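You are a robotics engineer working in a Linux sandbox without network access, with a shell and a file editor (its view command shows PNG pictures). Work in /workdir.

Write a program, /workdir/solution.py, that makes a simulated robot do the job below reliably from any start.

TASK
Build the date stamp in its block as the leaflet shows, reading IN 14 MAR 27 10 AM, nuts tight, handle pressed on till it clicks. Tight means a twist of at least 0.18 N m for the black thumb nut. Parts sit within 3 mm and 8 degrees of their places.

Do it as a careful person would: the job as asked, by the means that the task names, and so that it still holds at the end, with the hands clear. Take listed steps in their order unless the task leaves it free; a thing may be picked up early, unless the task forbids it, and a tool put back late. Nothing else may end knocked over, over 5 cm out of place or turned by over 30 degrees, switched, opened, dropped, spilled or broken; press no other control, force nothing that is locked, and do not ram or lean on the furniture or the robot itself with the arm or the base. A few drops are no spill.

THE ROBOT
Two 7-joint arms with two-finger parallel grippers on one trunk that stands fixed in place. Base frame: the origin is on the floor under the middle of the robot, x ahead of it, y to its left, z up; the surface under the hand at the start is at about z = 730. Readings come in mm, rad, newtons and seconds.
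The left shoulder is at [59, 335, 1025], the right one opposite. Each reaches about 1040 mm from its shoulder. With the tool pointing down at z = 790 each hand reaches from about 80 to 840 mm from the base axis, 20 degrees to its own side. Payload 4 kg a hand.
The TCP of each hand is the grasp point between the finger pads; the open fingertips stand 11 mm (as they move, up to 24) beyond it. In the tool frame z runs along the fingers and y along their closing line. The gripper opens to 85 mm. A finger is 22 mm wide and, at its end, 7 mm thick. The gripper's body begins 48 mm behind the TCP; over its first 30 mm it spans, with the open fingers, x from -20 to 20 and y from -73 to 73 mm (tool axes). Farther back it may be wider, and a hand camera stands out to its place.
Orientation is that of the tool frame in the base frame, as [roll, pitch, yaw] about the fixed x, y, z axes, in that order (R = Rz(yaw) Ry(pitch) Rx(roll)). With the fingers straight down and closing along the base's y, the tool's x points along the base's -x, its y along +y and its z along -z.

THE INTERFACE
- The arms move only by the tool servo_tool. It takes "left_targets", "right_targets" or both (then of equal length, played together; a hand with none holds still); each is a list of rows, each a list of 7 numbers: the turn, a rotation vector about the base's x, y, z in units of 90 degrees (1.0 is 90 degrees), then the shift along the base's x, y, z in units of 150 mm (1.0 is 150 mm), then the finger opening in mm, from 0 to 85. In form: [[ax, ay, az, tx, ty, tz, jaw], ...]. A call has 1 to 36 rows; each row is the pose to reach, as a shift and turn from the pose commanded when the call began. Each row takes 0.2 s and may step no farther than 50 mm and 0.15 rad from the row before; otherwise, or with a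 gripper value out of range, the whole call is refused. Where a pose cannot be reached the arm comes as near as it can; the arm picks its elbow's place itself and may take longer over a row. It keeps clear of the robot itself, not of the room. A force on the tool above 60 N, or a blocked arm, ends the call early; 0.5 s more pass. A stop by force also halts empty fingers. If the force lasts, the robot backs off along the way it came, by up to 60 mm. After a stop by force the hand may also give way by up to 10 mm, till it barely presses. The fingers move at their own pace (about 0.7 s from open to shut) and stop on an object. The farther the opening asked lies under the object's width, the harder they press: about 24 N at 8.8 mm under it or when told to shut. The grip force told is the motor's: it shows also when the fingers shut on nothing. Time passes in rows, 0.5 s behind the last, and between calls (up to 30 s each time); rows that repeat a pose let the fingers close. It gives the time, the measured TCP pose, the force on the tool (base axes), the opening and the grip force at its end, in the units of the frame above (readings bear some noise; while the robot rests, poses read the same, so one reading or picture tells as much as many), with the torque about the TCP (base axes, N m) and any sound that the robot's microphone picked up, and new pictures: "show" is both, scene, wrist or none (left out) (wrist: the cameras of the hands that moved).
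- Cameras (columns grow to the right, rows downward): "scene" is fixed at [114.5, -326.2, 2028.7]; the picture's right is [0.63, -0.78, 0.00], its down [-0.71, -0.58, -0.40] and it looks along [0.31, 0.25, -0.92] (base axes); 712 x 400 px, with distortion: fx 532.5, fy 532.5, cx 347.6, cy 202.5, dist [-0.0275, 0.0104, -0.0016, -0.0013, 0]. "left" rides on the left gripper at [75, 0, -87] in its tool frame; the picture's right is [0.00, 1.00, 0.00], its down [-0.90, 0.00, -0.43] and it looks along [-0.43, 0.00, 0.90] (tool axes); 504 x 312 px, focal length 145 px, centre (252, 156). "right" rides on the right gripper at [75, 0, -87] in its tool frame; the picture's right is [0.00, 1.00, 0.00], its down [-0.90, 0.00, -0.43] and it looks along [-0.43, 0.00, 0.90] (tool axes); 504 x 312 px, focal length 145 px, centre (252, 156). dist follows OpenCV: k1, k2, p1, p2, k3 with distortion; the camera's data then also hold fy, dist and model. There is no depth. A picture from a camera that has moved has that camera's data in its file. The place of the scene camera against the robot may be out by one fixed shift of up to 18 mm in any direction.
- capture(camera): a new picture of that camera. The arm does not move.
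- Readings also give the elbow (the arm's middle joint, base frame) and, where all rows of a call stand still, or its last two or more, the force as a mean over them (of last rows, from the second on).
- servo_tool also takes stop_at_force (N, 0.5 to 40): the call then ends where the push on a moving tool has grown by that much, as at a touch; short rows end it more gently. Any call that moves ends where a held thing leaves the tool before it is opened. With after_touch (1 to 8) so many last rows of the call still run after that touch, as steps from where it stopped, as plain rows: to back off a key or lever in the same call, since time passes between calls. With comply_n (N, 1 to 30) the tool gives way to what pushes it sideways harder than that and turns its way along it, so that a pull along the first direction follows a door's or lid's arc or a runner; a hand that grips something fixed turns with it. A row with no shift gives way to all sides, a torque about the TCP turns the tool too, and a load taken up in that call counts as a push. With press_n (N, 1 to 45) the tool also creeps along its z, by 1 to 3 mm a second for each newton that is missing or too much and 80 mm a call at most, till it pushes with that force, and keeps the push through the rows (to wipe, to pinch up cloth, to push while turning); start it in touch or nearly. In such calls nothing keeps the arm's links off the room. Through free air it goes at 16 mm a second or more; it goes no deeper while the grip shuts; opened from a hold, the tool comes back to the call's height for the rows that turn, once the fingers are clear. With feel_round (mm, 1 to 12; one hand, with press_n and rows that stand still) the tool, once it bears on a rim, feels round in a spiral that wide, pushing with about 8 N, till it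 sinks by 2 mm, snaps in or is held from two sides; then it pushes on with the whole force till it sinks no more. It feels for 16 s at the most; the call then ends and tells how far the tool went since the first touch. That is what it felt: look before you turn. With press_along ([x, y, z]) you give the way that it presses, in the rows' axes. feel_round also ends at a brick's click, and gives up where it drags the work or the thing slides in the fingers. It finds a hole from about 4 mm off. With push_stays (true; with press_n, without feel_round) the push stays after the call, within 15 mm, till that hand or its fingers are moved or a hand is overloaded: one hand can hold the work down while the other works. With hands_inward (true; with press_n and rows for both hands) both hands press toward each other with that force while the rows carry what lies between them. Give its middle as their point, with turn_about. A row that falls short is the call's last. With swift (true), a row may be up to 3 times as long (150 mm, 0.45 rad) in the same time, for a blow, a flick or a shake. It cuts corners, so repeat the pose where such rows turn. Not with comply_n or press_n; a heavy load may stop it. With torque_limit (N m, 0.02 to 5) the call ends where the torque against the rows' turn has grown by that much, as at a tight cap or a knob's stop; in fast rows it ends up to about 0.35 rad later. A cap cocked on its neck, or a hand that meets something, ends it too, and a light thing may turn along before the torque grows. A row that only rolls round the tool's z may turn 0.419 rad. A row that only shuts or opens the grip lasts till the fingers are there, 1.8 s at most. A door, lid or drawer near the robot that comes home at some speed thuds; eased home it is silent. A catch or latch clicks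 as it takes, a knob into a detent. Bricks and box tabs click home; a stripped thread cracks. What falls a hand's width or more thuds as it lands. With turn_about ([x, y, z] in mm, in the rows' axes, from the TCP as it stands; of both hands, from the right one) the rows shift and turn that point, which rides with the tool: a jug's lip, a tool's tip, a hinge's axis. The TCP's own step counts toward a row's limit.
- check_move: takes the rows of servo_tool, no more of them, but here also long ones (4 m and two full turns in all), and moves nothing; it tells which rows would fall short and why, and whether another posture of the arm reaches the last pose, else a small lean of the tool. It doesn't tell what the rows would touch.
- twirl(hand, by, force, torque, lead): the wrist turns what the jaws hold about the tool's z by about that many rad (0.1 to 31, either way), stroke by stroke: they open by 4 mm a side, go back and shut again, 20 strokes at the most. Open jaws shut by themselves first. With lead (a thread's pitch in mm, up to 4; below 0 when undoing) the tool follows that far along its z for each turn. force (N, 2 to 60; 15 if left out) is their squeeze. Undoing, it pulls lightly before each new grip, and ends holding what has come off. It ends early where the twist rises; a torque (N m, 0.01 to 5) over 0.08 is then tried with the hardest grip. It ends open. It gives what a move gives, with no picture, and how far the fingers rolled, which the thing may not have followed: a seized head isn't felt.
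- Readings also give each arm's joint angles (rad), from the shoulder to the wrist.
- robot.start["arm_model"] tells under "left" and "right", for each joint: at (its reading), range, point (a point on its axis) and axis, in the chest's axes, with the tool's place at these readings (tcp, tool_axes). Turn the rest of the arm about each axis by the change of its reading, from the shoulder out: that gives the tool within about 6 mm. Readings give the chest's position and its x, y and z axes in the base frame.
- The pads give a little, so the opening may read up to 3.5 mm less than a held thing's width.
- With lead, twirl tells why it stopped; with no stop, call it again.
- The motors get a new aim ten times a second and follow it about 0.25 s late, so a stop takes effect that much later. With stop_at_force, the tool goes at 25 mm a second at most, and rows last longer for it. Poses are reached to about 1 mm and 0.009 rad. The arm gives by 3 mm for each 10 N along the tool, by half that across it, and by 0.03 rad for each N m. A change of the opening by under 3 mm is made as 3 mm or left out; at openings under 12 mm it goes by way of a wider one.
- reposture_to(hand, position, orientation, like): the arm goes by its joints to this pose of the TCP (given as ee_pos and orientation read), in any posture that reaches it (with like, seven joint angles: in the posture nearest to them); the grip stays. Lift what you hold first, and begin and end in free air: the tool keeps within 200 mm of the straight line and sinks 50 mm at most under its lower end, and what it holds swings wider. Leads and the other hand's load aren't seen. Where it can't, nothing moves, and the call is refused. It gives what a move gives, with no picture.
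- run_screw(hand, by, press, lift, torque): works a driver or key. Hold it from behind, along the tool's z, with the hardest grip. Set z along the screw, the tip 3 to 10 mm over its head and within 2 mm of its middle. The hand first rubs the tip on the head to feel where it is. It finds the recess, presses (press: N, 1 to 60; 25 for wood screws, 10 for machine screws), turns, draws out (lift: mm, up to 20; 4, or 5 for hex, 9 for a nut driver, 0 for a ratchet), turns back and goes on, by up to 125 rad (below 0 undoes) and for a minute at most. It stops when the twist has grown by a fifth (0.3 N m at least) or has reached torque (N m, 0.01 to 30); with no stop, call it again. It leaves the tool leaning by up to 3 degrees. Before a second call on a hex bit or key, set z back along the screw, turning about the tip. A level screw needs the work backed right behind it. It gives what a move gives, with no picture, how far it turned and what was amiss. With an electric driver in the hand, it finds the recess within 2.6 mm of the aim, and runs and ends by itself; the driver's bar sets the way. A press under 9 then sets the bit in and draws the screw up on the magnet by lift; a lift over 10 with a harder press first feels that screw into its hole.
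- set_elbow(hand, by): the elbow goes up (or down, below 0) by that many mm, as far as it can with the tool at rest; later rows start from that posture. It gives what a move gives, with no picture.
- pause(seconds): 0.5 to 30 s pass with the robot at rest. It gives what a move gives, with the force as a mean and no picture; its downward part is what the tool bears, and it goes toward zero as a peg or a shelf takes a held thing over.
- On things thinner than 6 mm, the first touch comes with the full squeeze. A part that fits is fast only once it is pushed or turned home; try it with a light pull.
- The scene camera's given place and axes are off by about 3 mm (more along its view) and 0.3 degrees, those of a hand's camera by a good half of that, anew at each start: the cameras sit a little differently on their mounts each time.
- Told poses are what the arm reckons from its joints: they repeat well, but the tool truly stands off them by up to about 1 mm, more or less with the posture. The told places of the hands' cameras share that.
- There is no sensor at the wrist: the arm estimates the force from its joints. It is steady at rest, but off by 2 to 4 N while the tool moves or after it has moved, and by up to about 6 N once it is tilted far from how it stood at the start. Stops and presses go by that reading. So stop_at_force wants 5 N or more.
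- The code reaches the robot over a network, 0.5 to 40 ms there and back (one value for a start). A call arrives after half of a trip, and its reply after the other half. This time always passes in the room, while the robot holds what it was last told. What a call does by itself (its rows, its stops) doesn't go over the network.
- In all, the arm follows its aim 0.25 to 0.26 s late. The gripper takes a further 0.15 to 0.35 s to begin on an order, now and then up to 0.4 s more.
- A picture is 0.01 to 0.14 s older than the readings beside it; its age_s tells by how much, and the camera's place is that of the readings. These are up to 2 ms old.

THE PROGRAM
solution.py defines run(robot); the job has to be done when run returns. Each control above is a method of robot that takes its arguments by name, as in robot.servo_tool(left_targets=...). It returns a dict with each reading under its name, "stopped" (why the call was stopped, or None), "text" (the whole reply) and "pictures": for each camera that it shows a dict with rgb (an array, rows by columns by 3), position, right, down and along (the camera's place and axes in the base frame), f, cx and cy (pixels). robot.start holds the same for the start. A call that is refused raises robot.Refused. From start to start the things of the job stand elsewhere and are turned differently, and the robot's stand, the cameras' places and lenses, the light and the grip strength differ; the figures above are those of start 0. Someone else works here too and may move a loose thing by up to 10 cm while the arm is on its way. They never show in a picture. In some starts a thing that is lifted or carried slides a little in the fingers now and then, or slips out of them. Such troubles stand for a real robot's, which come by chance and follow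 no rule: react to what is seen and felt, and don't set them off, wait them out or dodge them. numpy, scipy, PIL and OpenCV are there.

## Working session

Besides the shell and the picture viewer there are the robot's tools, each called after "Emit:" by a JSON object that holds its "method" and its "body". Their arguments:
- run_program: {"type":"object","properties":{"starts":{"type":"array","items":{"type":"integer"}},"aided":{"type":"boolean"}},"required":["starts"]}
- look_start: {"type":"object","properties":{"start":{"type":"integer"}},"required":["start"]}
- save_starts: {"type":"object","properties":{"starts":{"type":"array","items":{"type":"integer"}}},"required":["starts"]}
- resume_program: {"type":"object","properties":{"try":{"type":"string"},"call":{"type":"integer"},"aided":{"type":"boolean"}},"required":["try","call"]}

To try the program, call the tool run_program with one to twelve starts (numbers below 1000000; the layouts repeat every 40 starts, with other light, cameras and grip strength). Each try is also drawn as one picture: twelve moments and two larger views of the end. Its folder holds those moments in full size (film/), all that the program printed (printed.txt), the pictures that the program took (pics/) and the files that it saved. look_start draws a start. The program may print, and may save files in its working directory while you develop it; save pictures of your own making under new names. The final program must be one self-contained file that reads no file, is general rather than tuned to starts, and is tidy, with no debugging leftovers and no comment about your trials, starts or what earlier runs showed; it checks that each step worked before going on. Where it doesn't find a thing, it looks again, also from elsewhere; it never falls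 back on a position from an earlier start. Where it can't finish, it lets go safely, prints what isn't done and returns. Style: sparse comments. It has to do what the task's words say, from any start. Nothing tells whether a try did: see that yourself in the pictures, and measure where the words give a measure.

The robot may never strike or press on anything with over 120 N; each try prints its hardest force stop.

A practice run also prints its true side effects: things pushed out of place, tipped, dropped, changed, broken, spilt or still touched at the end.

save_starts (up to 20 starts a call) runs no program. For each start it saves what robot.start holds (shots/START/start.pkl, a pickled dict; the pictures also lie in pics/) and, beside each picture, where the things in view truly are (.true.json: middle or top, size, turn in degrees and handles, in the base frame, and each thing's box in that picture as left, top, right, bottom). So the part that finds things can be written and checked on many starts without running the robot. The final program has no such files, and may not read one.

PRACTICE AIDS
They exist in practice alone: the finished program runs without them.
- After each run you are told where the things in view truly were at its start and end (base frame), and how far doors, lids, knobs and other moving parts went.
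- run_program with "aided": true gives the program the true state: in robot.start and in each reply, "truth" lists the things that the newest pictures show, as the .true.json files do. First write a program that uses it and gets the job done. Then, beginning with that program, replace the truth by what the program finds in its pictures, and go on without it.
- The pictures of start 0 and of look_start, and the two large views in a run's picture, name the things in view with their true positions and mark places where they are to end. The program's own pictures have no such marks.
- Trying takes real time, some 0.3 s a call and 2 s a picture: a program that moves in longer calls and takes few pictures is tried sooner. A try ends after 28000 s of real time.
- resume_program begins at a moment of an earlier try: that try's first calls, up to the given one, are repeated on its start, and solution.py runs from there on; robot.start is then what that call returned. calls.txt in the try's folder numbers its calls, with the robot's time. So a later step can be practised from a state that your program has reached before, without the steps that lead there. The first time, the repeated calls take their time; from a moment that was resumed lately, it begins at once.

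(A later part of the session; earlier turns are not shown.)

```bash
cd /workdir && cat src/h_job.py
```

```text
# ---------------------------------------------------------------- the job

TIGHT = 0.25


class Job(Bench):
    def __init__(self, robot):
        super().__init__(robot)
        self.block = self.head = self.trouble = None
        self.nuts, self.done = {}, []

    def retry(self, step):
        for _ in range(7):
            try:
                if self.trouble:
                    self.recover()
                    if isinstance(self.trouble, Moved):
                        self.find_stamp_again()
                self.trouble = None
                return step()
            except Failed as trouble:
                self.trouble = self.trouble if isinstance(self.trouble, Moved) else trouble
                print(f"Trying again: {trouble}.")
        raise GiveUp("it kept going wrong")

    def look_around(self):
        for arm in (self.left, self.right):
            if arm.joints[1] < 0:
                self.unwind(arm)
        while self.surveys < 2 and self.missing():
            self.survey(self.missing())
            note("missing", *[shape.name for shape in self.missing()])

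    def find_stamp_again(self):
        old = self.block
        self.search(self.right, BLOCK, old.pose.p)
        self.block = self.choose(BLOCK)
        self.carry_along(self.block.pose @ old.pose.inv())
        self.ready_block()

    def carry_along(self, shift):
        for thing in self.built:
            thing.pose = shift @ thing.pose

    def reach_to_spare(self, block):
        return min(self.right.spare_reach(Pose(block([x, 0, 102]), tool_down(0))) for x in STUDS)

    def ready_block(self):
        for _ in range(6):
            old = self.choose(BLOCK)
            seen, views = self.examine(self.right, old)
            self.block = seen or self.choose(BLOCK)
            self.carry_along(self.block.pose @ old.pose.inv())
            if seen and (self.built or self.reach_to_spare(seen.pose) > 3):
                return self.renew_head(views) if self.built else None
            if seen:
                self.draw_block_nearer()
        raise Failed("the block is not within reach")

    def draw_block_nearer(self):
        arm, block = self.right, self.block.pose
        relief = Relief([thing for thing in self.things if thing is not self.block])
        sole, home = block(box_skin((-92, -52, -9), (92, 52, -9), 5)), unit(flat(arm.shoulder - block.p))
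        pulls = []
        for way in (spin(Z, a) @ home for a in range(-60, 61, 10)):
            length = next((d for d in range(5, 250, 5) if self.reach_to_spare(block.shifted(d * way)) > 18), 250)
            blocked = any(relief.room(sole + d * way, 4) < 0 for d in range(5, length + 16, 5))
            pulls.append((length + 300 * blocked, length * way))
        pull = min(pulls, key=lambda option: option[0])[1]
        spot = block([45 * block.R[:, 0] @ unit(pull), 0, 4])
        tools = [Pose(spot - fingertip(0) * R[:, 2] + 11 * np.sin(np.radians(lean)) * Z, R)
                 for lean in (0, 8, 16, 24) for turn in range(0, 360, 90)
                 for R in [tool_down(heading(block.R[:, 0]) + turn, lean)]]
        tool = next((tool for tool in tools if arm.can_visit([tool.shifted(25 * Z), tool, tool.shifted(pull)], 10)), None)
        if not tool:
            raise GiveUp("the block is out of reach")
        self.travel(arm, tool.shifted(25 * Z), 0)
        if arm.lower(tool.shifted(-2 * Z), 1.5) > 6:
            raise Failed("the fingers missed the block's pocket")
        arm.line(arm.aim.shifted(pull + 20 * unit(pull)), step=3.0, press_n=18, press_along=[0, 0, -1])
        self.block.pose = block.shifted(flat(arm.pose.p - tool.p))
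        arm.withdraw(30 * Z)

    def lower_onto(self, base, target, depth):
        """Brings the held part over its place on the base and lowers it; gives how high it stays."""
        arm, held = self.right, self.right.held
        hover = (target @ held.pose.inv()).shifted((depth + 6) * Z)
        self.travel(arm, hover)
        view = arm.picture()
        seen = fit_edges(held.shape, view.tool @ held.pose, [view], (2, 0.2, 0.7, 0.3, 3, 0.3), (5, 4, 3, 2, 1.5, 1.5),
                         held=True, axes=view.tool.R)
        stamp = [self.block] + self.built
        for part in (base, self.block):
            hiding = [thing for thing in stamp if thing is not part] + [seen]
            check = fit_edges(part.shape, part.pose, [view], (2, 2, 0.01, 0.01, 0.01, 2), (4, 3, 2, 1.5), hiding, True)
            if check.score > 0:
                break
        note("hover", held.shape.name, view.tool.inv() @ seen.pose, held.pose, seen.score, part.pose.inv() @ check.pose, check.score)
        if check.score < 0.2 or apart(check, part) > 2.5:
            raise Moved("the stamp is not where it was seen")
        if seen.score > 0.45 and np.linalg.norm(seen.pose.p - view.tool(held.pose.p)) > 3.5:
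            raise Failed(f"the {held.shape.name} has slid in the fingers")
        goal = target @ held.pose.inv()
        arm.line(goal.shifted((depth + 2) * Z))
        arm.settle(goal)
        trim = flat(arm.aim.p - goal.p)
        arm.lower(goal.shifted(trim - 1.5 * Z), 1.0)
        note("lowered", arm.pose.p - goal.p, arm.force)
        if arm.pose.p[2] - goal.p[2] > 0.5 * depth:
            arm.play([arm.aim], press_n=6, feel_round=2.5)
            note("felt", arm.pose.p - goal.p, arm.force, arm.reply["text"])
        return arm.pose.p[2] - goal.p[2]

    def install(self, shape, base, places, depth):
        arm, target = self.right, self.take(shape, [base.pose @ place for place in places])
        part = Thing(shape, target, 1.0, True, arm.held.favour)
        try:
            if self.lower_onto(base, target, depth) > 0.6 * depth and shape is not HEAD:
                arm.line(arm.aim.shifted((depth + 8) * Z))
                raise Failed(f"the {shape.name} did not go in")
        except Slipped:
            if shape is NUT or np.linalg.norm(flat(arm.pose(arm.held.pose.p) - target.p)) > 5:
                raise
        return part

    def renew_head(self, views):
        seen = refine(HEAD, self.head.pose, views, True, [self.block] + self.built[1:], (3, 2, 1.5, 1.5))
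        note("head", self.head.pose.inv() @ seen.pose, seen.score)
        if seen.score < 0.25:
            raise Moved("the stamp is not where it was seen")
        self.carry_along(seen.pose @ self.head.pose.inv())

    def confirm(self, part, point):
        """Looks at the stamp, checks the part that was fitted last and renews the head's pose."""
        views = self.look(self.right, point, heading(self.block.pose.R[:, 0]))
        others = [thing for thing in [self.block] + self.built if thing is not part]
        near, far = (refine(part.shape, part.pose, views, False, others, reaches)
                     for reaches in ((1.5, 1.5, 1.5), (4, 3, 2, 1.5, 1.5)))
        seen = far if far.score > near.score + 0.1 else near
        turned_right, margin, part.favour = read_slug(seen, views, slot_of(part.shape)) if part.shape.slug else (seen, 0, 0)
        note("confirm", part.shape.name, part.pose.inv() @ seen.pose, seen.score, turned_right is seen, margin, part.favour)
        if (seen.score < 0.33 and margin < 0.2) or apart(seen, part) > 3 or angle(seen.pose.R[:, 2], Z) > 7:
            raise Failed(f"the {part.shape.name} does not sit in its place")
        if part.favour < -0.03 or (turned_right is not seen and margin > 0.06):
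            raise Failed(f"the {part.shape.name} does not read as it should")
        self.built.append(part)
        self.head = self.built[0]
        self.renew_head(views)

    def fit_head(self):
        head = self.install(HEAD, self.block, [Pose(12 * Z)], 6)
        self.let_go(self.right, head, 10)
        self.confirm(head, head.pose([SLOTS[0].x, 0, 8]))

    def fit_slug(self, slot):
        slug = self.install(SLUGS[slot.colour], self.head, [Pose([slot.x, 0, 7])], 13)
        self.let_go(self.right, slug, 8)
        self.confirm(slug, self.head.pose([slot.x + 17 if slot is not SLOTS[-1] else 0, 0, 10]))

    def fit_bar(self):
        bar = self.install(BAR, self.head, [Pose(26 * Z, spin(Z, a)) for a in (0, 180)], 20)
        self.let_go(self.right, bar, 10)
        self.confirm(bar, self.head.pose([0, 0, 25]))

    def start_nut(self, x):
        arm = self.right
        nut = self.install(NUT, self.head, [Pose([x, 0, 42], spin(Z, a)) for a in (0, 120, 240)], 6)
        arm.held = None
        self.things.append(nut)
        for _ in range(2):
            reply = arm.call("twirl", by=12.5, force=15, lead=1.0)
            note("twirl", arm.pose.p, reply["text"])
        nut.pose = nut.pose.shifted(-4 * Z)
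        arm.grip(arm.width + 8)
        arm.withdraw(25 * Z)
        self.confirm(nut, nut.pose.p)
        self.nuts[x] = nut

    def tighten(self, x):
        arm, nut = self.right, self.nuts[x]
        tool = Pose(nut.pose.p + (fingertip(26) - 4) * Z, tool_down(heading(nut.pose.p - arm.shoulder) - 135))
        self.travel(arm, tool.shifted(20 * Z), 40)
        if arm.lower(tool, 3.0) > 2.5:
            raise Moved("the fingers met something beside the nut")
        arm.settle(tool)
        for _ in range(6):
            stopped = arm.call("twirl", by=20, force=15, torque=TIGHT, lead=1.0)["stopped"] or ""
            note("twirl", arm.pose.p - tool.p, arm.reply["text"])
            twist = re.search(r"about ([\d.]+) N m", stopped)
            if "torque" in stopped or (stopped and not twist):
                break
        if "torque" not in stopped and not (twist and float(twist[1]) > 0.205):
            raise Moved("the nut did not come tight")
        nut.pose = self.head.pose @ Pose([x, 0, 36])
        arm.grip(arm.width + 8)
        arm.withdraw(25 * Z)

    def fit_handle(self):
        arm = self.right
        arm.sounds = ""
        handle = self.install(HANDLE, self.head, [Pose(67 * Z, spin(Z, a)) for a in (0, 120, 240)], 9)
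        self.let_go(arm, handle, 14)
        tool = Pose(handle.pose([0, 0, 35 + fingertip(0)]), arm.aim.R)
        self.travel(arm, tool.shifted(10 * Z), 0)
        above = arm.lower(tool.shifted(-6 * Z), 1.0)
        note("touch", above, arm.force, arm.sounds)
        if not 1 < above < 11:
            raise Failed("the handle does not stand on its peg")
        for push in (25, 35, 45):
            arm.play([arm.aim] * 12, press_n=push)
            note("press", arm.pose.p - tool.p, arm.force, arm.sounds)
            if "snap" in arm.sounds:
                break
        arm.withdraw(25 * Z)
        if "snap" not in arm.sounds:
            raise Failed("the handle did not click")
        self.built.append(handle)

    def steps(self):
        yield "a look at the table", self.look_around
        yield "the block", self.ready_block
        yield "the head", self.fit_head
        for slot in SLOTS:
            yield f"the slug {slot.text}", functools.partial(self.fit_slug, slot)
        yield "the clamp bar", self.fit_bar
        for side, x in zip(("left", "right"), STUDS):
            yield f"the {side} nut", functools.partial(self.start_nut, x)
        for side, x in zip(("left", "right"), STUDS):
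            yield f"tightening the {side} nut", functools.partial(self.tighten, x)
        yield "the handle", self.fit_handle

    def clear_hands(self):
        for arm in (self.left, self.right):
            with contextlib.suppress(Failed):
                if arm.held:
                    self.recover()
            with contextlib.suppress(Failed):
                self.park(arm)


def run(robot):
    job = Job(robot)
    try:
        for name, step in job.steps():
            if name not in job.done:
                job.retry(step)
                job.done.append(name)
                print(f"Done: {name}.")
    except GiveUp as trouble:
        print(f"Gave up, as {trouble}. Not done: {', '.join(name for name, _ in job.steps() if name not in job.done)}.")
    job.clear_hands()
```

```bash
cd /workdir && cat src/g_hands.py
```

```text
# ---------------------------------------------------------------- looking, taking and putting down

COUNTS = {BLOCK: 1, CASE: 1, TRAY: 1, HEAD: 1, BAR: 1, HANDLE: 1, NUT: 2,
          **{SLUGS[slot.colour]: 2 if slot.other_text else 1 for slot in SLOTS}}
PLAIN_POSTURE = [0.0, 0.25, 0.0, 1.53, 0.0, 1.37, 2.64]
SURVEYS = [((570, 750), 0, 865), ((500, 690), -65, 880), ((350, 490), 30, 880), ((640, 760), 65, 895)]


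def slot_of(shape):
    return next(slot for slot in SLOTS if slot.colour == shape.colour)


def apart(a, b):
    return np.linalg.norm(a.pose.p - b.pose.p)


class Bench:
    """The two arms and what is known of the table."""

    def __init__(self, robot):
        self.left, self.right = Arm(robot, "left"), Arm(robot, "right")
        self.things, self.built, self.parked, self.failed_grasps = [], [], set(), []
        self.surveys, self.picked, self.doubted = 0, None, None

    def of(self, shape):
        return [thing for thing in self.things if thing.shape is shape and thing not in self.built]

    def outline(self, arm, jaw):
        points = list(hand_skin(*sorted(4 * round(w / 4) for w in (arm.width, arm.width if arm.held else jaw))))
        return np.vstack(points + ([arm.held.pose(arm.held.shape.skin)] if arm.held else []))

    def plan_travel(self, arm, goal, jaw):
        """A route over everything to a pose, with the room it leaves the joints."""
        relief, points, start = Relief(self.things), self.outline(arm, jaw), arm.aim
        middle = unit(flat(start.p + goal.p - 2 * arm.shoulder)) * 520 + arm.shoulder
        detours = [[], [start.upright()], [goal.upright()], [Pose(middle, start.upright().R), Pose(middle, goal.upright().R)]]
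        plans = []
        for detour in detours:
            height = min(start.p[2], goal.p[2])
            for _ in range(4):
                ends = [pose.at_height(max(height, pose.p[2])) for pose in (start, goal)]
                goals = [pose.at_height(height + 20) for pose in detour] + ends[1:]
                lack = 10 - min(relief.room(pose(points), 14) for pose in ends[:1] + arm.route(goals, ends[0])[0])
                if lack < 0.5:
                    break
                height = max(height + lack, min(end.p[2] for end in ends) + lack)
            goals = [ends[0]] * int(height > start.p[2]) + goals + [goal] * int(height > goal.p[2])
            poses, _, room = arm.route(goals)
            plans.append((room, poses))
            if arm.passable(room):
                break
        return max(plans, key=lambda plan: plan[0])

    def travel(self, arm, goal, jaw=85):
        """Moves over everything to a pose, with the other arm out of the way."""
        if goal.p[2] < 940:
            self.park(self.left if arm is self.right else self.right)
        self.parked.discard(arm)
        room, poses = self.plan_travel(arm, goal, jaw)
        if room < 0:
            self.unwind(arm)
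            room, poses = self.plan_travel(arm, goal, jaw)
        if room < 0:
            raise Failed(f"the {arm.name} arm has no way to get there")
        rising = len(list(itertools.takewhile(lambda pose: np.linalg.norm(flat(pose.p - arm.aim.p)) < 0.01
                                              and np.allclose(pose.R, arm.aim.R), poses)))
        if not arm.held and abs(jaw - arm.width) > 5 and 0 < rising < len(poses):
            arm.move(poses[:rising])
            poses = poses[rising:]
        arm.move(poses, None if arm.held else jaw)

    def park(self, arm):
        if arm not in self.parked:
            self.travel(arm, Pose([370, arm.side * 480, 950], tool_down(arm.side * 70)))
            self.parked.add(arm)

    def unwind(self, arm):
        """High above the table, takes the arm to its plain posture."""
        note('unwind')
        arm.line(arm.within_reach(arm.aim.at_height(max(890, arm.aim.p[2]))))
        arm.line(Pose([470, arm.side * 330, 1000], arm.aim.R))
        for x, y, z in itertools.product((470, 600, 400), (330, 480, 180), (1060, 1160)):
            with contextlib.suppress(Failed):
                if arm.pose.p[2] > 940 and arm.pose.p[0] < 600:
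                    arm.call("reposture_to", position=[x, arm.side * y, z], like=PLAIN_POSTURE,
                             orientation=[np.pi, 0, np.pi + arm.side * 0.5])
                    return

    def photograph(self, arm, poses):
        """Pictures from those of the poses that the arm can take, turned a little where need be."""
        if arm.room(arm.joints) < 0:
            self.unwind(arm)
        views = []
        for pose in poses:
            for turn in (0, 25, -25):
                goal = arm.within_reach(Pose(pose.p, spin(Z, arm.side * turn) @ pose.R))
                if self.plan_travel(arm, goal, 85)[0] > 0:
                    self.travel(arm, goal)
                    views.append(arm.picture())
                    break
        if len(views) < 2:
            self.unwind(arm)
            raise Failed(f"the {arm.name} arm cannot look there")
        return views

    def missing(self):
        return [shape for shape in COUNTS if sum(thing.shape is shape for thing in self.things) < COUNTS[shape]]

    def survey(self, shapes):
        """Looks over the table for these shapes; each further survey looks from other places."""
        (near, far), aside, height = SURVEYS[self.surveys % len(SURVEYS)]
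        views = []
        for arm, lanes in ((self.left, (340, 210, 80, -50)), (self.right, (-180, -310, -440, -570))):
            spots = np.array([(near, y, 0) for y in lanes] + [(far, y, 0) for y in lanes[::-1]]) + [0, aside, height]
            own = self.photograph(arm, [
                Pose(spot, tool_down(heading(spot - arm.shoulder) / 2 + arm.side * 25)) for spot in spots])
            arm.lens = calibrated_lens(own)
            for view in own:
                view.camera = view.tool @ arm.lens
            views += own
        self.surveys += 1
        if not self.of(LEAFLET):
            self.things += find_leaflet(views)
        self.scan(views, shapes, np.array([(near + far) / 2 - 40, aside - 100]), np.array([280, 590]), self.surveys > 1)
        for thing in self.things:
            if thing.shape.slug and thing.shape in shapes and thing.upright and not thing.favour:
                thing.favour = 0.1 * read_slug(thing, views, slot_of(thing.shape))[2]

    def scan(self, views, shapes, centre, span, tall=False):
        """Replaces what is known of these shapes around a centre by what the views show."""
        for shape in shapes:
            old = [t for t in self.of(shape) if (np.abs(t.pose.p[:2] - centre[:2]) < span - 5).all()
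                   and sum(view.sees(t.pose.p[None])[0] for view in views) > 1]
            self.things = [thing for thing in self.things if thing not in old]
            room = COUNTS[shape] - sum(thing.shape is shape for thing in self.built)
            hiding = [t for t in self.things if t.shape in (CASE, BLOCK, LEAFLET) or t in self.built]
            low, high = centre[:2] - span, centre[:2] + span
            found = find(shape, views, low, high, COUNTS[shape], hiding, tall, old) if room else []
            for thing in found:
                large = [t for t in self.things if t.shape is shape or not t.shape.slug or t in self.built]
                enough = 0.25 if shape in (BLOCK, CASE, TRAY) else 0.38
                lifted = Thing(shape, thing.pose.shifted(2 * Z))
                if thing.score > enough and all(min(overlap(thing, t), overlap(lifted, t)) < 0.08 for t in large):
                    thing.favour = next((t.favour for t in old if apart(t, thing) < 10), 0.0)
                    self.things.append(thing)
            surplus = sorted(self.of(shape), key=lambda thing: (thing in found, merit(thing)))[::-1][room:]
            self.things = [thing for thing in self.things if thing not in surplus]

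    def look(self, arm, point, yaw, height=0.0, spread=0.0):
        """Pictures of a point from four sides."""
        if angle(arm.aim.R[:, 2], -Z) > 30:
            self.travel(arm, arm.within_reach(Pose([point[0], point[1], 890], arm.aim.upright().R)))
        relief, points, poses = Relief(self.things), np.vstack(hand_skin(84, 84)), []
        outward = heading(point - arm.shoulder)
        for turn in sorted((arm.side * (yaw + 90 * k - outward) - 5) % 360 + 5 for k in range(4)):
            R = tool_down(outward + arm.side * min(turn, 315))
            for back in (0, 20, 45, 75, 110):
                spot = point + spread * R[:, 0] - back * X
                pose = arm.within_reach(Pose(spot, R).at_height(max(point[2] + 38, TABLE + 52) + height))
                lift = max(0, 11 - relief.room(pose(points), 16))
                if lift < 45:
                    break
            poses.append(arm.within_reach(pose.shifted(lift * Z)))
        if len(arm.route(poses[-1:])[0]) < len(arm.route(poses[:1])[0]):
            poses.reverse()
        return self.photograph(arm, poses)

    def examine(self, arm, thing):
        """Looks closely at a thing; gives it as now seen, or None if it is no longer there."""
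        shape, point = thing.shape, thing.pose.p
        side = thing.pose.R[:, 0] if abs(thing.pose.R[2, 2]) > 0.7 else thing.pose.R[:, 2]
        long = shape in (HEAD, BAR, BLOCK)
        views = self.look(arm, point, heading(side) + 45 * long, 15 * long)
        for neighbour in [t for t in self.things if t.shape not in (shape, BLOCK, CASE, TRAY, LEAFLET, HEAD, BAR)]:
            if neighbour not in self.built and apart(neighbour, thing) < 60:
                for seen in find(neighbour.shape, views, neighbour.pose.p - 45, neighbour.pose.p + 45)[:1]:
                    if seen.score > 0.5 and apart(seen, neighbour) < 15:
                        neighbour.pose, neighbour.level = seen.pose, seen.level
        self.scan(views, [shape], point, 135 if long else 70 if shape is HANDLE else 45, point[2] > TABLE + 28)
        note("examined", arm.name, thing, "->", *[t for t in self.of(shape) if apart(t, thing) < 60])
        for seen in self.of(shape):
            if seen is not thing and apart(seen, thing) < 25:
                return seen, views
        self.search(arm, shape, point)
        return None, views

    def search(self, arm, shape, point):
        views = self.look(arm, np.array([point[0], point[1], TABLE]), 20, 70, 25)
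        self.scan(views, [shape], point, 200 if shape in (HEAD, BAR, BLOCK) else 150, True)

    def choose(self, shape):
        """The loose thing of this shape that is most likely the wanted one."""
        for _ in range(5):
            things = [thing for thing in self.of(shape) if thing.favour > -0.025]
            if things:
                return max(things, key=lambda thing: thing.favour + 0.001 * thing.score)
            self.survey([shape])
        raise GiveUp(f"the {shape.name} was not found")

    def first_feasible(self, arm, grasps, onward=lambda grasp: []):
        def cost(grasp):
            return grasp.cost + 6 * sum(
                np.linalg.norm(grasp.tool.p - tool.p) < 12 and abs(grasp.tool.R[:, 1] @ tool.R[:, 1]) > 0.95
                for tool in self.failed_grasps)
        for grasp in sorted(grasps, key=cost)[:25]:
            if arm.can_visit([grasp.tool.shifted(25 * Z), grasp.tool] + onward(grasp)):
                return grasp
        return None

    def pick(self, arm, thing, grasp):
        room = Relief(self.things).room(grasp.tool(np.vstack(hand_skin(84, 84))), 14)
        self.travel(arm, arm.within_reach(grasp.tool.shifted(max(20, 10 - room) * Z)))
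        others = [t for t in self.things if t is not thing and apart(t, thing) < 130]
        check = fit_edges(thing.shape, thing.pose, [arm.picture()], (2, 2, 0.5, 1, 1, 2), (3, 2, 1.5), others)
        steady = self.doubted and apart(self.doubted, thing) < 3
        if not steady and (check.score < 0.25 or apart(check, thing) > 3):
            self.doubted = thing
            raise Failed(f"the {thing.shape.name} is not where it was seen")
        self.failed_grasps.append(grasp.tool)
        arm.grip(grasp.opening)
        arm.move(arm.route([grasp.tool.at_height(arm.aim.p[2])])[0])
        if arm.lower(grasp.tool, 3.0) > 2.5:
            raise Failed(f"the fingers met something beside the {thing.shape.name}")
        arm.grip(0)
        if abs(arm.width - grasp.width + 0.5) > 3.5:
            raise Failed(f"the grip on the {thing.shape.name} reads {arm.width:.0f} mm")
        self.things.remove(thing)
        self.picked = thing
        arm.held = replace(thing, pose=centred(thing.shape, arm.pose.inv() @ thing.pose))
        note("gripped", arm.name, arm.held, grasp.cost, grasp.width, arm.width, arm.pose.inv() @ grasp.tool, arm.picture() and "")
        arm.move(arm.route([arm.aim.shifted(25 * Z)])[0])

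    def place_for(self, arm):
        held, near = arm.held, (arm.pose.p + [430, -60, TABLE]) / 2
        for pose in free_places(arm, held.shape, held.pose, self.things, near):
            tool = pose @ held.pose.inv()
            if arm.can_visit([tool.shifted(40 * Z), tool], 12):
                return pose
        return None

    def set_down(self, arm):
        """Puts the held thing on bare table, as upright as may be, or else back where it was."""
        held, pose = arm.held, self.place_for(arm)
        if not pose:
            self.unwind(arm)
            pose = self.place_for(arm)
        if pose:
            self.failed_grasps.clear()
        pose = pose or self.picked.pose
        tool = pose @ held.pose.inv()
        self.travel(arm, tool.shifted(15 * Z))
        arm.lower(tool.shifted(-3 * Z), 1.5)
        self.let_go(arm, Thing(held.shape, pose, 1.0, True, held.favour))

    def let_go(self, arm, thing, gap=18):
        arm.held = None
        self.things.append(thing)
        arm.grip(arm.width + gap)
        arm.withdraw(-35 * arm.aim.R[:, 2])

    def take(self, shape, targets):
        """Ends with the thing upright in the right hand; gives the one of the target poses that suits."""
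        shunned = None
        for _ in range(10):
            thing = self.choose(shape)
            near = self.right.spare_reach(Pose(thing.pose.p + 55 * Z, tool_down(0))) > 0
            arm = self.right if thing.pose.p[1] < -20 or (near and thing.upright) else self.left
            if arm is shunned:
                arm = self.left if arm is self.right else self.right
            thing, views = self.examine(arm, thing)
            if not thing:
                continue
            sure = True
            if shape.slug and thing.upright:
                turned_right, margin, thing.favour = read_slug(thing, views, slot_of(shape))
                thing.pose, sure = turned_right.pose, margin > 0.06
                if thing is not self.choose(shape):
                    continue
            if arm is self.right and thing.upright and sure:
                for target in targets:
                    def onward(grasp):
                        return [(target @ thing.pose.inv() @ grasp.tool).shifted(up * Z) for up in (25, 0)]
                    grasp = self.first_feasible(arm, fitting_grasps(thing, self.things), onward)
                    if grasp:
                        self.pick(arm, thing, grasp)
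                        self.failed_grasps.clear()
                        return target
            grasp = self.first_feasible(arm, loose_grasps(arm, thing, self.things))
            shunned = None if grasp else arm
            if grasp:
                self.pick(arm, thing, grasp)
                self.set_down(arm)
        raise Failed(f"the {shape.name} could not be taken")

    def recover(self):
        """After a mishap: puts down what is still held, and notes where a lost thing fell."""
        for arm in (self.left, self.right):
            if arm in self.parked:
                continue
            if arm.held and arm.width < SHUT:
                fallen = Pose(arm.pose.p).at_height(TABLE + 10)
                shape, arm.held = arm.held.shape, None
                arm.line(arm.aim.shifted(15 * Z))
                self.search(arm, shape, fallen.p)
            elif arm.held:
                self.set_down(arm)
            else:
                arm.grip(max(arm.jaw, min(85, arm.width + 8)))
                arm.withdraw(25 * Z)
            if arm.room(arm.joints) < 3:
                self.unwind(arm)
```

```bash
cd /workdir && cat src/e_arm.py src/f_plan.py
```

```text
# ---------------------------------------------------------------- arms

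WRIST, SHUT = 309.5, 2.0
FOLDED, REACH = 275.0, 727.0


def between(a, b, laps=0, step=40.0):
    """Poses from a to b, rolling about the tool's axis the short way plus so many laps."""
    swing = rotvec(aligning(a.R[:, 2], b.R[:, 2]))
    roll = heading((turned(swing) @ a.R).T @ b.R[:, 0]) + 360 * laps
    length, tilt = np.linalg.norm(b.p - a.p), np.degrees(np.linalg.norm(swing))
    turn = 18.0 if length + tilt < 0.01 else 8.0
    n = int(max(1, np.ceil(length / step), np.ceil(np.hypot(roll, tilt) / turn)))
    return [Pose(a.p + (b.p - a.p) * t, turned(swing * t) @ a.R @ spin(Z, roll * t)) for t in np.arange(1, n + 1) / n]


class Arm:
    def __init__(self, robot, name):
        self.robot, self.name = robot, name
        self.side = 1 if name == "left" else -1
        model = robot.start["arm_model"][name]
        chest = Pose(robot.start["chest position"], np.transpose(robot.start["chest axes"]))
        self.zero = np.array(model["at"])
        self.limits = np.degrees(model["range"])
        self.points = chest(model["point"])
        self.axes = np.array([unit(chest.R @ a) for a in model["axis"]])
        self.tool = chest @ Pose(model["tcp"], np.transpose(model["tool_axes"]))
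        self.shoulder = self.points[1]
        self.sounds = ""
        self.read(robot.start)
        self.aim = self.pose
        self.jaw = min(85.0, self.width)
        self.lens, self.table_tint, self.held = LENS, None, None

    def read(self, reply):
        def get(key):
            return np.array(reply[f"{self.name}_{key}"], float)
        self.reply = reply
        self.sounds += str(reply.get("heard") or "")
        self.pose = Pose(get("ee_pos"), Rotation.from_euler("xyz", get("orientation")).as_matrix())
        self.force, self.joints, self.elbow = get("contact_force"), get("joint angles"), get("elbow")
        self.width, self.squeeze = float(get("grip_width")), float(get("finger_force"))
        return reply

    def order(self, control, **args):
        try:
            return self.read(getattr(self.robot, control)(**args))
        except self.robot.Refused as refusal:
            raise Failed(f"the {self.name} arm refused ({refusal})") from None

    def call(self, control, **args):
        """Runs one of the robot's own routines, which leave the aim where the tool is."""
        self.order(control, hand=self.name, **args)
        self.aim = self.pose
        return self.reply

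    def spare_reach(self, pose):
        return REACH - np.linalg.norm(pose.p - WRIST * pose.R[:, 2] - self.shoulder)

    def within_reach(self, pose):
        out = pose.p - WRIST * pose.R[:, 2] - self.shoulder
        radius = np.hypot(*out[:2])
        wanted = np.clip(radius, np.sqrt(max(0, FOLDED ** 2 - out[2] ** 2)), np.sqrt(REACH ** 2 - out[2] ** 2))
        return pose.shifted((wanted - radius) * unit(flat(out)))

    def forward(self, joints):
        R, shift, points, axes = np.eye(3), np.zeros(3), [], []
        for axis, point, change in zip(self.axes, self.points, np.degrees(joints - self.zero)):
            points.append(R @ point + shift)
            axes.append(R @ axis)
            R = R @ spin(axis, change)
            shift = points[-1] - R @ point
        return Pose(shift, R) @ self.tool, np.array(points), np.array(axes)

    def solve(self, joints, goal, rounds=4, tolerance=0.2):
        """The nearest joints for a pose, as the servo finds them; with the miss in mm and the free direction."""
        for _ in range(rounds):
            now, points, axes = self.forward(joints)
            jacobian = np.vstack([np.cross(axes, now.p - points).T / 1000, axes.T])
            error = np.r_[(goal.p - now.p) / 1000, rotvec(goal.R @ now.R.T)]
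            step = jacobian.T @ np.linalg.solve(jacobian @ jacobian.T + 1e-4 * np.eye(6), error)
            joints = joints + step * min(1, 0.3 / (np.abs(step).max() + 1e-9))
            if np.abs(step).max() < tolerance:
                break
        return joints, 1000 * np.linalg.norm(error[:3]), jacobian

    def room(self, joints):
        """Degrees to the nearest joint limit, or to where the wrist would flip over."""
        q = np.degrees(joints)
        return min((q - self.limits[:, 0]).min(), (self.limits[:, 1] - q).min(), q[5] - 10)

    def sag(self, joints):
        """How far the elbow has swung from its highest place, in degrees."""
        points = self.forward(joints)[1]
        line = points[5] - self.shoulder
        return angle(np.cross(line, points[3] - self.shoulder), np.cross(line, Z))

    def raised(self, joints):
        """The joints with the elbow as high as the limits leave room for, if that is worth the move."""
        best, sag = joints, self.sag(joints)
        first, goal = sag, self.forward(joints)[0]
        while first > 38 and sag > 8:
            free = 0.25 * np.linalg.svd(self.solve(best, goal, 1)[2])[2][-1]
            trial = self.solve(min(best + free, best - free, key=self.sag), goal, 1)[0]
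            if self.sag(trial) > sag - 1 or self.room(trial) < min(18, self.room(best)):
                break
            best, sag = trial, self.sag(trial)
        return best if first - sag > 15 else None

    def trace(self, joints, poses):
        """Foresees the joints along a path; gives the last ones and the least room to a limit."""
        room = 180.0
        for goal in poses:
            joints = self.solve(joints, goal)[0]
            room = min(room, self.room(joints))
            if room < -25:
                return joints, room
            higher = self.raised(joints)
            joints = joints if higher is None else higher
        joints, miss, _ = self.solve(joints, poses[-1], 6, 0.01)
        return joints, (room if miss < 4 else -90.0)

    def route(self, goals, start=None, joints=None):
        """Poses through the goals, each turn taken the way round that the wrist allows."""
        start = start or self.aim
        joints = self.joints if joints is None else joints
        poses, least = [], 180.0
        for goal in goals:
            options = []
            for laps in (0, 1, -1):
                leg = [self.within_reach(pose) for pose in between(start, goal, laps)]
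                if laps and len(leg) > 44:
                    continue
                end, room = self.trace(joints, leg)
                options.append((room, leg, end))
                if room > 5:
                    break
            room, leg, joints = max(options, key=lambda option: option[0])
            poses, least, start = poses + leg, min(least, room), goal
        return poses, joints, least

    def passable(self, room):
        return room > min(3, self.room(self.joints) - 2)

    def can_visit(self, goals, margin=3):
        if any(np.linalg.norm(self.within_reach(goal).p - goal.p) > 0.01 for goal in goals):
            return False
        _, joints, room = self.route(goals)
        return self.passable(room) and self.room(joints) > margin

    def play(self, poses, jaw=None, **options):
        """Sends poses as rows; gives why the robot stopped early, or None."""
        self.jaw = self.jaw if jaw is None else float(np.clip(jaw, 0, 85))
        poses = list(poses)
        while poses:
            rows = []
            while poses and len(rows) < 36:
                turn = rotvec(poses[0].R @ self.aim.R.T)
                if rows and np.linalg.norm(turn) > 2.7:
                    break
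                last = poses.pop(0)
                rows.append([float(v) for v in (*turn / (np.pi / 2), *(last.p - self.aim.p) / 150, self.jaw)])
            self.order("servo_tool", **{f"{self.name}_targets": rows}, **options)
            astray = np.linalg.norm(self.pose.p - last.p) > 4 or np.linalg.norm(rotvec(self.pose.R @ last.R.T)) > 0.04
            stopped = self.reply["stopped"] or ("fell short" if astray and "press_n" not in options else None)
            self.aim = self.pose if stopped or "press_n" in options else last
            if self.held and self.width < SHUT:
                raise Slipped(f"the {self.held.shape.name} slipped out of the fingers")
            if stopped:
                return stopped
        return None

    def move(self, poses, jaw=None):
        """Follows a route, raising the elbow wherever turning has swung it low."""
        while poses:
            joints = self.joints
            for count, pose in enumerate(poses, 1):
                joints = self.solve(joints, pose)[0]
                if self.raised(joints) is not None:
                    break
            stopped, poses = self.play(poses[:count], jaw), poses[count:]
            if stopped:
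                raise Failed(f"the {self.name} arm did not arrive ({stopped})")
            higher = self.raised(self.joints)
            if higher is not None:
                aim = self.aim
                self.call("set_elbow", by=float(self.forward(higher)[1][3, 2] - self.forward(self.joints)[1][3, 2]))
                note("elbow", aim.inv() @ self.pose, np.degrees(higher), np.degrees(self.joints), self.reply["text"])
                poses = between(self.aim, poses[0] if poses else aim) + poses[1:]

    def lower(self, goal, step):
        """Goes down to the goal or to a touch; gives how far above the goal the tool is."""
        for _ in range(3):
            before = self.pose.p[2]
            stopped = self.line(goal, step, stop_at_force=6)
            if not stopped or before - self.pose.p[2] < 1 or self.pose.p[2] - goal.p[2] < 3.5:
                break
        return self.pose.p[2] - goal.p[2]

    def line(self, goal, step=40.0, jaw=None, **options):
        return self.play(between(self.aim, goal, step=step), jaw, **options)

    def withdraw(self, way):
        """Backs away into free air; after a push the first stretch only takes the load off."""
        goal = self.within_reach(self.pose.shifted(way))
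        for _ in range(4):
            if not self.line(goal):
                break
        self.aim = self.pose

    def grip(self, jaw):
        self.play([self.aim], jaw)

    def settle(self, goal, tolerance=0.3):
        """Trims the aim until the measured pose is over the goal."""
        for _ in range(4):
            miss = flat(goal.p - self.pose.p)
            if np.linalg.norm(miss) < tolerance:
                return
            self.play([self.aim.shifted(0.7 * miss)])

    def picture(self):
        self.play([self.aim], show="wrist")
        view = View(self.reply["pictures"][self.name], self.pose, self.lens, self.width, self.table_tint)
        self.table_tint = view.table_tint if self.table_tint is None else self.table_tint
        return view



# ---------------------------------------------------------------- grasps and places

class Relief:
    """The heights of the things on the table, seen from above, in cells of 2 mm."""

    def __init__(self, things):
        self.grown = {0: np.full((500, 800), TABLE, np.float32)}
        for thing in things:
            points = thing.pose(thing.shape.skin)
            np.maximum.at(self.grown[0], self.cells(points), points[:, 2])

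    @staticmethod
    def cells(points):
        return tuple(np.clip(((points[:, :2] - [150, -800]) / 2).round().astype(int), 0, [499, 799]).T)

    def room(self, points, margin=2):
        """How far the points could sink, staying margin mm to the side of everything."""
        if margin not in self.grown:
            disc = cv2.getStructuringElement(cv2.MORPH_ELLIPSE, (margin + 1, margin + 1))
            self.grown[margin] = cv2.dilate(self.grown[0], disc)
        return (points[:, 2] - self.grown[margin][self.cells(points)]).min()


@dataclass
class Grasp:
    tool: Pose
    width: float
    opening: float
    cost: float


def closings(thing):
    """Lines along which the fingers may close on a round thing."""
    axis = thing.pose.R[:, 2]
    if abs(axis[2]) > 0.97:
        return [unit(np.cross(axis, spin(Z, a) @ X)) for a in range(0, 180, 30)]
    return [spin(axis, a) @ unit(np.cross(axis, Z)) for a in (0, 25, -25)]


def holds(thing):
    """Where a loose thing may be taken: point, closing line and a cost."""
    shape, pose = thing.shape, thing.pose
    x, y, z = pose.R.T
    if shape is NUT:
        return [(pose([0, 0, 1]), line, 0) for line in closings(thing)]
    if shape is HANDLE:
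        points = [(19, 0)] if z[2] > 0.9 else [(19, 0), (-25, 12)]
        return [(pose([0, 0, height]), line, cost) for height, cost in points for line in closings(thing)]
    if shape is PEG:
        return [(pose([0, aside, 12]), x, 12) for aside in (0, 4, -4, 7, -7)]
    if shape.slug:
        height = 10 if z[2] > 0.9 else -5 if z[2] < -0.9 else 5
        return [(pose([0, 0, height]), x, 0), (pose([0, 0, height]), y, 0), (pose([0, 0, 1]), z, 6)] + (
            [(pose([0, 0, -2]), line, 8) for line in (x, y)] if abs(z[2]) < 0.9 else [])
    return [(pose([along, 0, 2 if shape is HEAD else 1]), y, abs(along) / 3) for along in (0, 12, -12, 24, -24)]


def ups(shape, held):
    """Directions in a held thing that may point up when it is put down: wanted, half-way there, as it hangs."""
    side = unit(flat(-held.R[2]))
    half_way = [X, -X, Y, -Y] if shape.slug else {HANDLE: [side], NUT: [unit(side + 0.49 * Z)]}.get(shape, [])
    return [Z], half_way, [-held.R[2]]


def can_level(shape, up):
    """Whether the hand stays off the table with this direction of the tool pointing up."""
    return abs(up[1]) < 0.3 and angle(up, -Z) < (39 if up[0] < 0 else 74 if shape is NUT else 66)


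def grip_on(thing, tool, opening, around, whole):
    """Raises a tool pose until the hand is clear, and measures what the pads would then hold."""
    local = (tool.inv() @ thing.pose)(thing.shape.skin)
    across = local[(np.abs(local[:, 0]) < 11) & (local[:, 2] < 24), 1]
    if not len(across):
        return None
    width = np.ptp(across)
    shut = int(min(width, 60))
    tool = tool @ Pose([0, across.min() + width / 2, 24 - fingertip(shut)])
    pads, rest = hand_skin(shut, shut + opening)
    room = min(around.room(tool(pads), 4 if opening > 8 else 2) - 1.3, whole.room(tool(rest), 6) - 4)
    tool = tool.shifted(-min(room, 0) * Z)
    local = (tool.inv() @ thing.pose)(thing.shape.skin)
    across = local[(np.abs(local[:, 0]) < 11) & (local[:, 2] < fingertip(shut) - 0.5), 1]
    if room < -9 or len(across) < 8:
        return None
    patch = 4 * min((across < across.min() + 2).sum(), (across > across.max() - 2).sum())
    if patch < 24 or np.ptp(across) < width - 2.5:
        return None
    return Grasp(tool, np.ptp(across), shut + opening, (100 - min(patch, 100)) / 10 - min(room, 0) / 2)


def loose_grasps(arm, thing, things):
    """Grasps for moving a thing to a free place, the best first."""
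    others, whole, grasps = [t for t in things if t is not thing], Relief(things), []
    parts = [(thing, Relief(others))]
    if thing.shape is BAR:
        parts.append((Thing(PEG, thing.pose), Relief(others + [Thing(PLATE, thing.pose)])))
    ahead = 10 if thing.shape is HANDLE else 19
    leans = [0, 12, -12, 26, -26, 37, -37] + [44, -44] * (thing.shape is NUT)
    ways = [(part, around, point, sign * line, cost) for part, around in parts
            for point, line, cost in holds(part) for sign in (1, -1) if abs(line[2]) < 0.55]
    for part, around, point, y, cost in ways:
        for lean, roll in itertools.product(leans, (0, 9, -9, 17, -17)):
            z = spin(y, lean) @ unit(y[2] * y - Z)
            R = np.column_stack([np.cross(y, z), y, z]) @ spin(X, roll)
            tool, straight = Pose(point - ahead * R[:, 2], R), Pose(point - ahead * z, R @ spin(X, -roll))
            needless = roll and arm.spare_reach(straight.shifted(30 * Z)) > 0 and abs(y[2]) < 0.2
            if needless or arm.spare_reach(tool.shifted(30 * Z)) < 0:
                continue
            held = tool.inv() @ thing.pose
            levels = [any(can_level(thing.shape, held.R @ up) for up in group) for group in ups(thing.shape, held)]
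            for opening in (14, 7):
                grasp = grip_on(part, tool, opening, around, whole)
                if grasp:
                    grasp.cost += (cost + angle(R[:, 2], -Z) / 12 + abs(roll) / 2 + 3 * (opening < 8)
                                   + (0 if levels[0] else 9 if levels[1] else 25))
                    grasps.append(grasp)
    return sorted(grasps, key=lambda grasp: grasp.cost)


def fitting_grasps(thing, things):
    """Upright grasps from which a thing that stands level can go into the stamp, the best first."""
    shape = thing.shape
    around, whole = Relief([t for t in things if t is not thing]), Relief(things)
    tip = 6 if shape.slug else {HEAD: -1.5, BAR: -3, NUT: -4, HANDLE: 11}[shape]
    aside = max(0, 9 - shape.boxes[0][1][0]) if shape.slug else 0
    grasps = []
    for yaw in range(0, 360, 30) if shape in (NUT, HANDLE) else (180, 0):
        for opening in (14, 7):
            tool = thing.pose @ Pose([aside, 0, tip + 24], tool_down(yaw))
            grasp = grip_on(thing, tool, opening, around, whole)
            if grasp and grasp.tool.p[2] < tool.p[2] + 1:
                grasps.append(replace(grasp, cost=3 * (opening < 8) + (shape.slug and yaw == 0)))
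    return sorted(grasps, key=lambda grasp: grasp.cost)


def centred(shape, held):
    """The pose in the tool frame that a thing takes when the pads close on it."""
    line = held.R[1]
    if shape in (NUT, HANDLE):
        line = unit(flat(line))
    else:
        line = np.where(np.abs(line) == np.abs(line).max(), np.sign(line), 0)
    held = Pose(20 * Z, aligning(held.R @ line, Y)) @ held.shifted(-20 * Z)
    across = held(shape.skin)[:, 1]
    return held.shifted(-(across.min() + across.max()) / 2 * Y)


def free_places(arm, shape, held, things, near):
    """Poses on bare table for a held thing, as upright as the grasp allows, the best first."""
    relief, hand = Relief(things), np.vstack(hand_skin(20, 50))
    spots = [np.array([x, y, TABLE + 1]) for x in (390, 430, 470) for y in range(-320, 201, 40)]
    rooms = [max([r for r in range(30, 131, 20) if relief.room(spot + r * DISC, 10) > 0], default=0) for spot in spots]
    costs = [np.linalg.norm(spot - near) / 40 + (130 - room) / 4 for spot, room in zip(spots, rooms)]
    for rank, group in enumerate(ups(shape, held)):
        places = []
        for up, k, yaw in itertools.product(group, np.argsort(costs)[:6], range(0, 360, 15)):
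            pose = Pose(spots[k], spin(Z, yaw) @ aligning(up, Z))
            pose = pose.shifted((TABLE - pose(shape.skin)[:, 2].min()) * Z)
            tool = pose @ held.inv()
            tilt, room = angle(tool.R[:, 2], -Z), relief.room(tool(hand), 12)
            steepest, drop = (75, 10) if shape is NUT else (70, 1)
            if tilt > steepest or room < -(15 if rank == 2 else drop) or relief.room(pose(shape.skin), 8) < -1:
                continue
            cost = costs[k] + tilt / 10
            if tilt > 20:
                cost += angle(flat(tool.R[:, 2]), spin(Z, -128 * arm.side) @ X) / 4
            elif rank:
                cost += angle(pose.R[:, 2], -arm.side * Y) / 6
            else:
                cost += min(angle(pose.R[:, 0], s * (spin(Z, -60) @ X)) for s in (1, -1)) / 12
            places.append((cost, pose.shifted(max(0, -room - 1) * Z)))
        yield from (pose for _, pose in sorted(places, key=lambda place: place[0])[:40])


DISC = np.array([r * spin(Z, a) @ X for r in np.arange(0, 1.01, 0.125) for a in range(0, 360, 10)])
```

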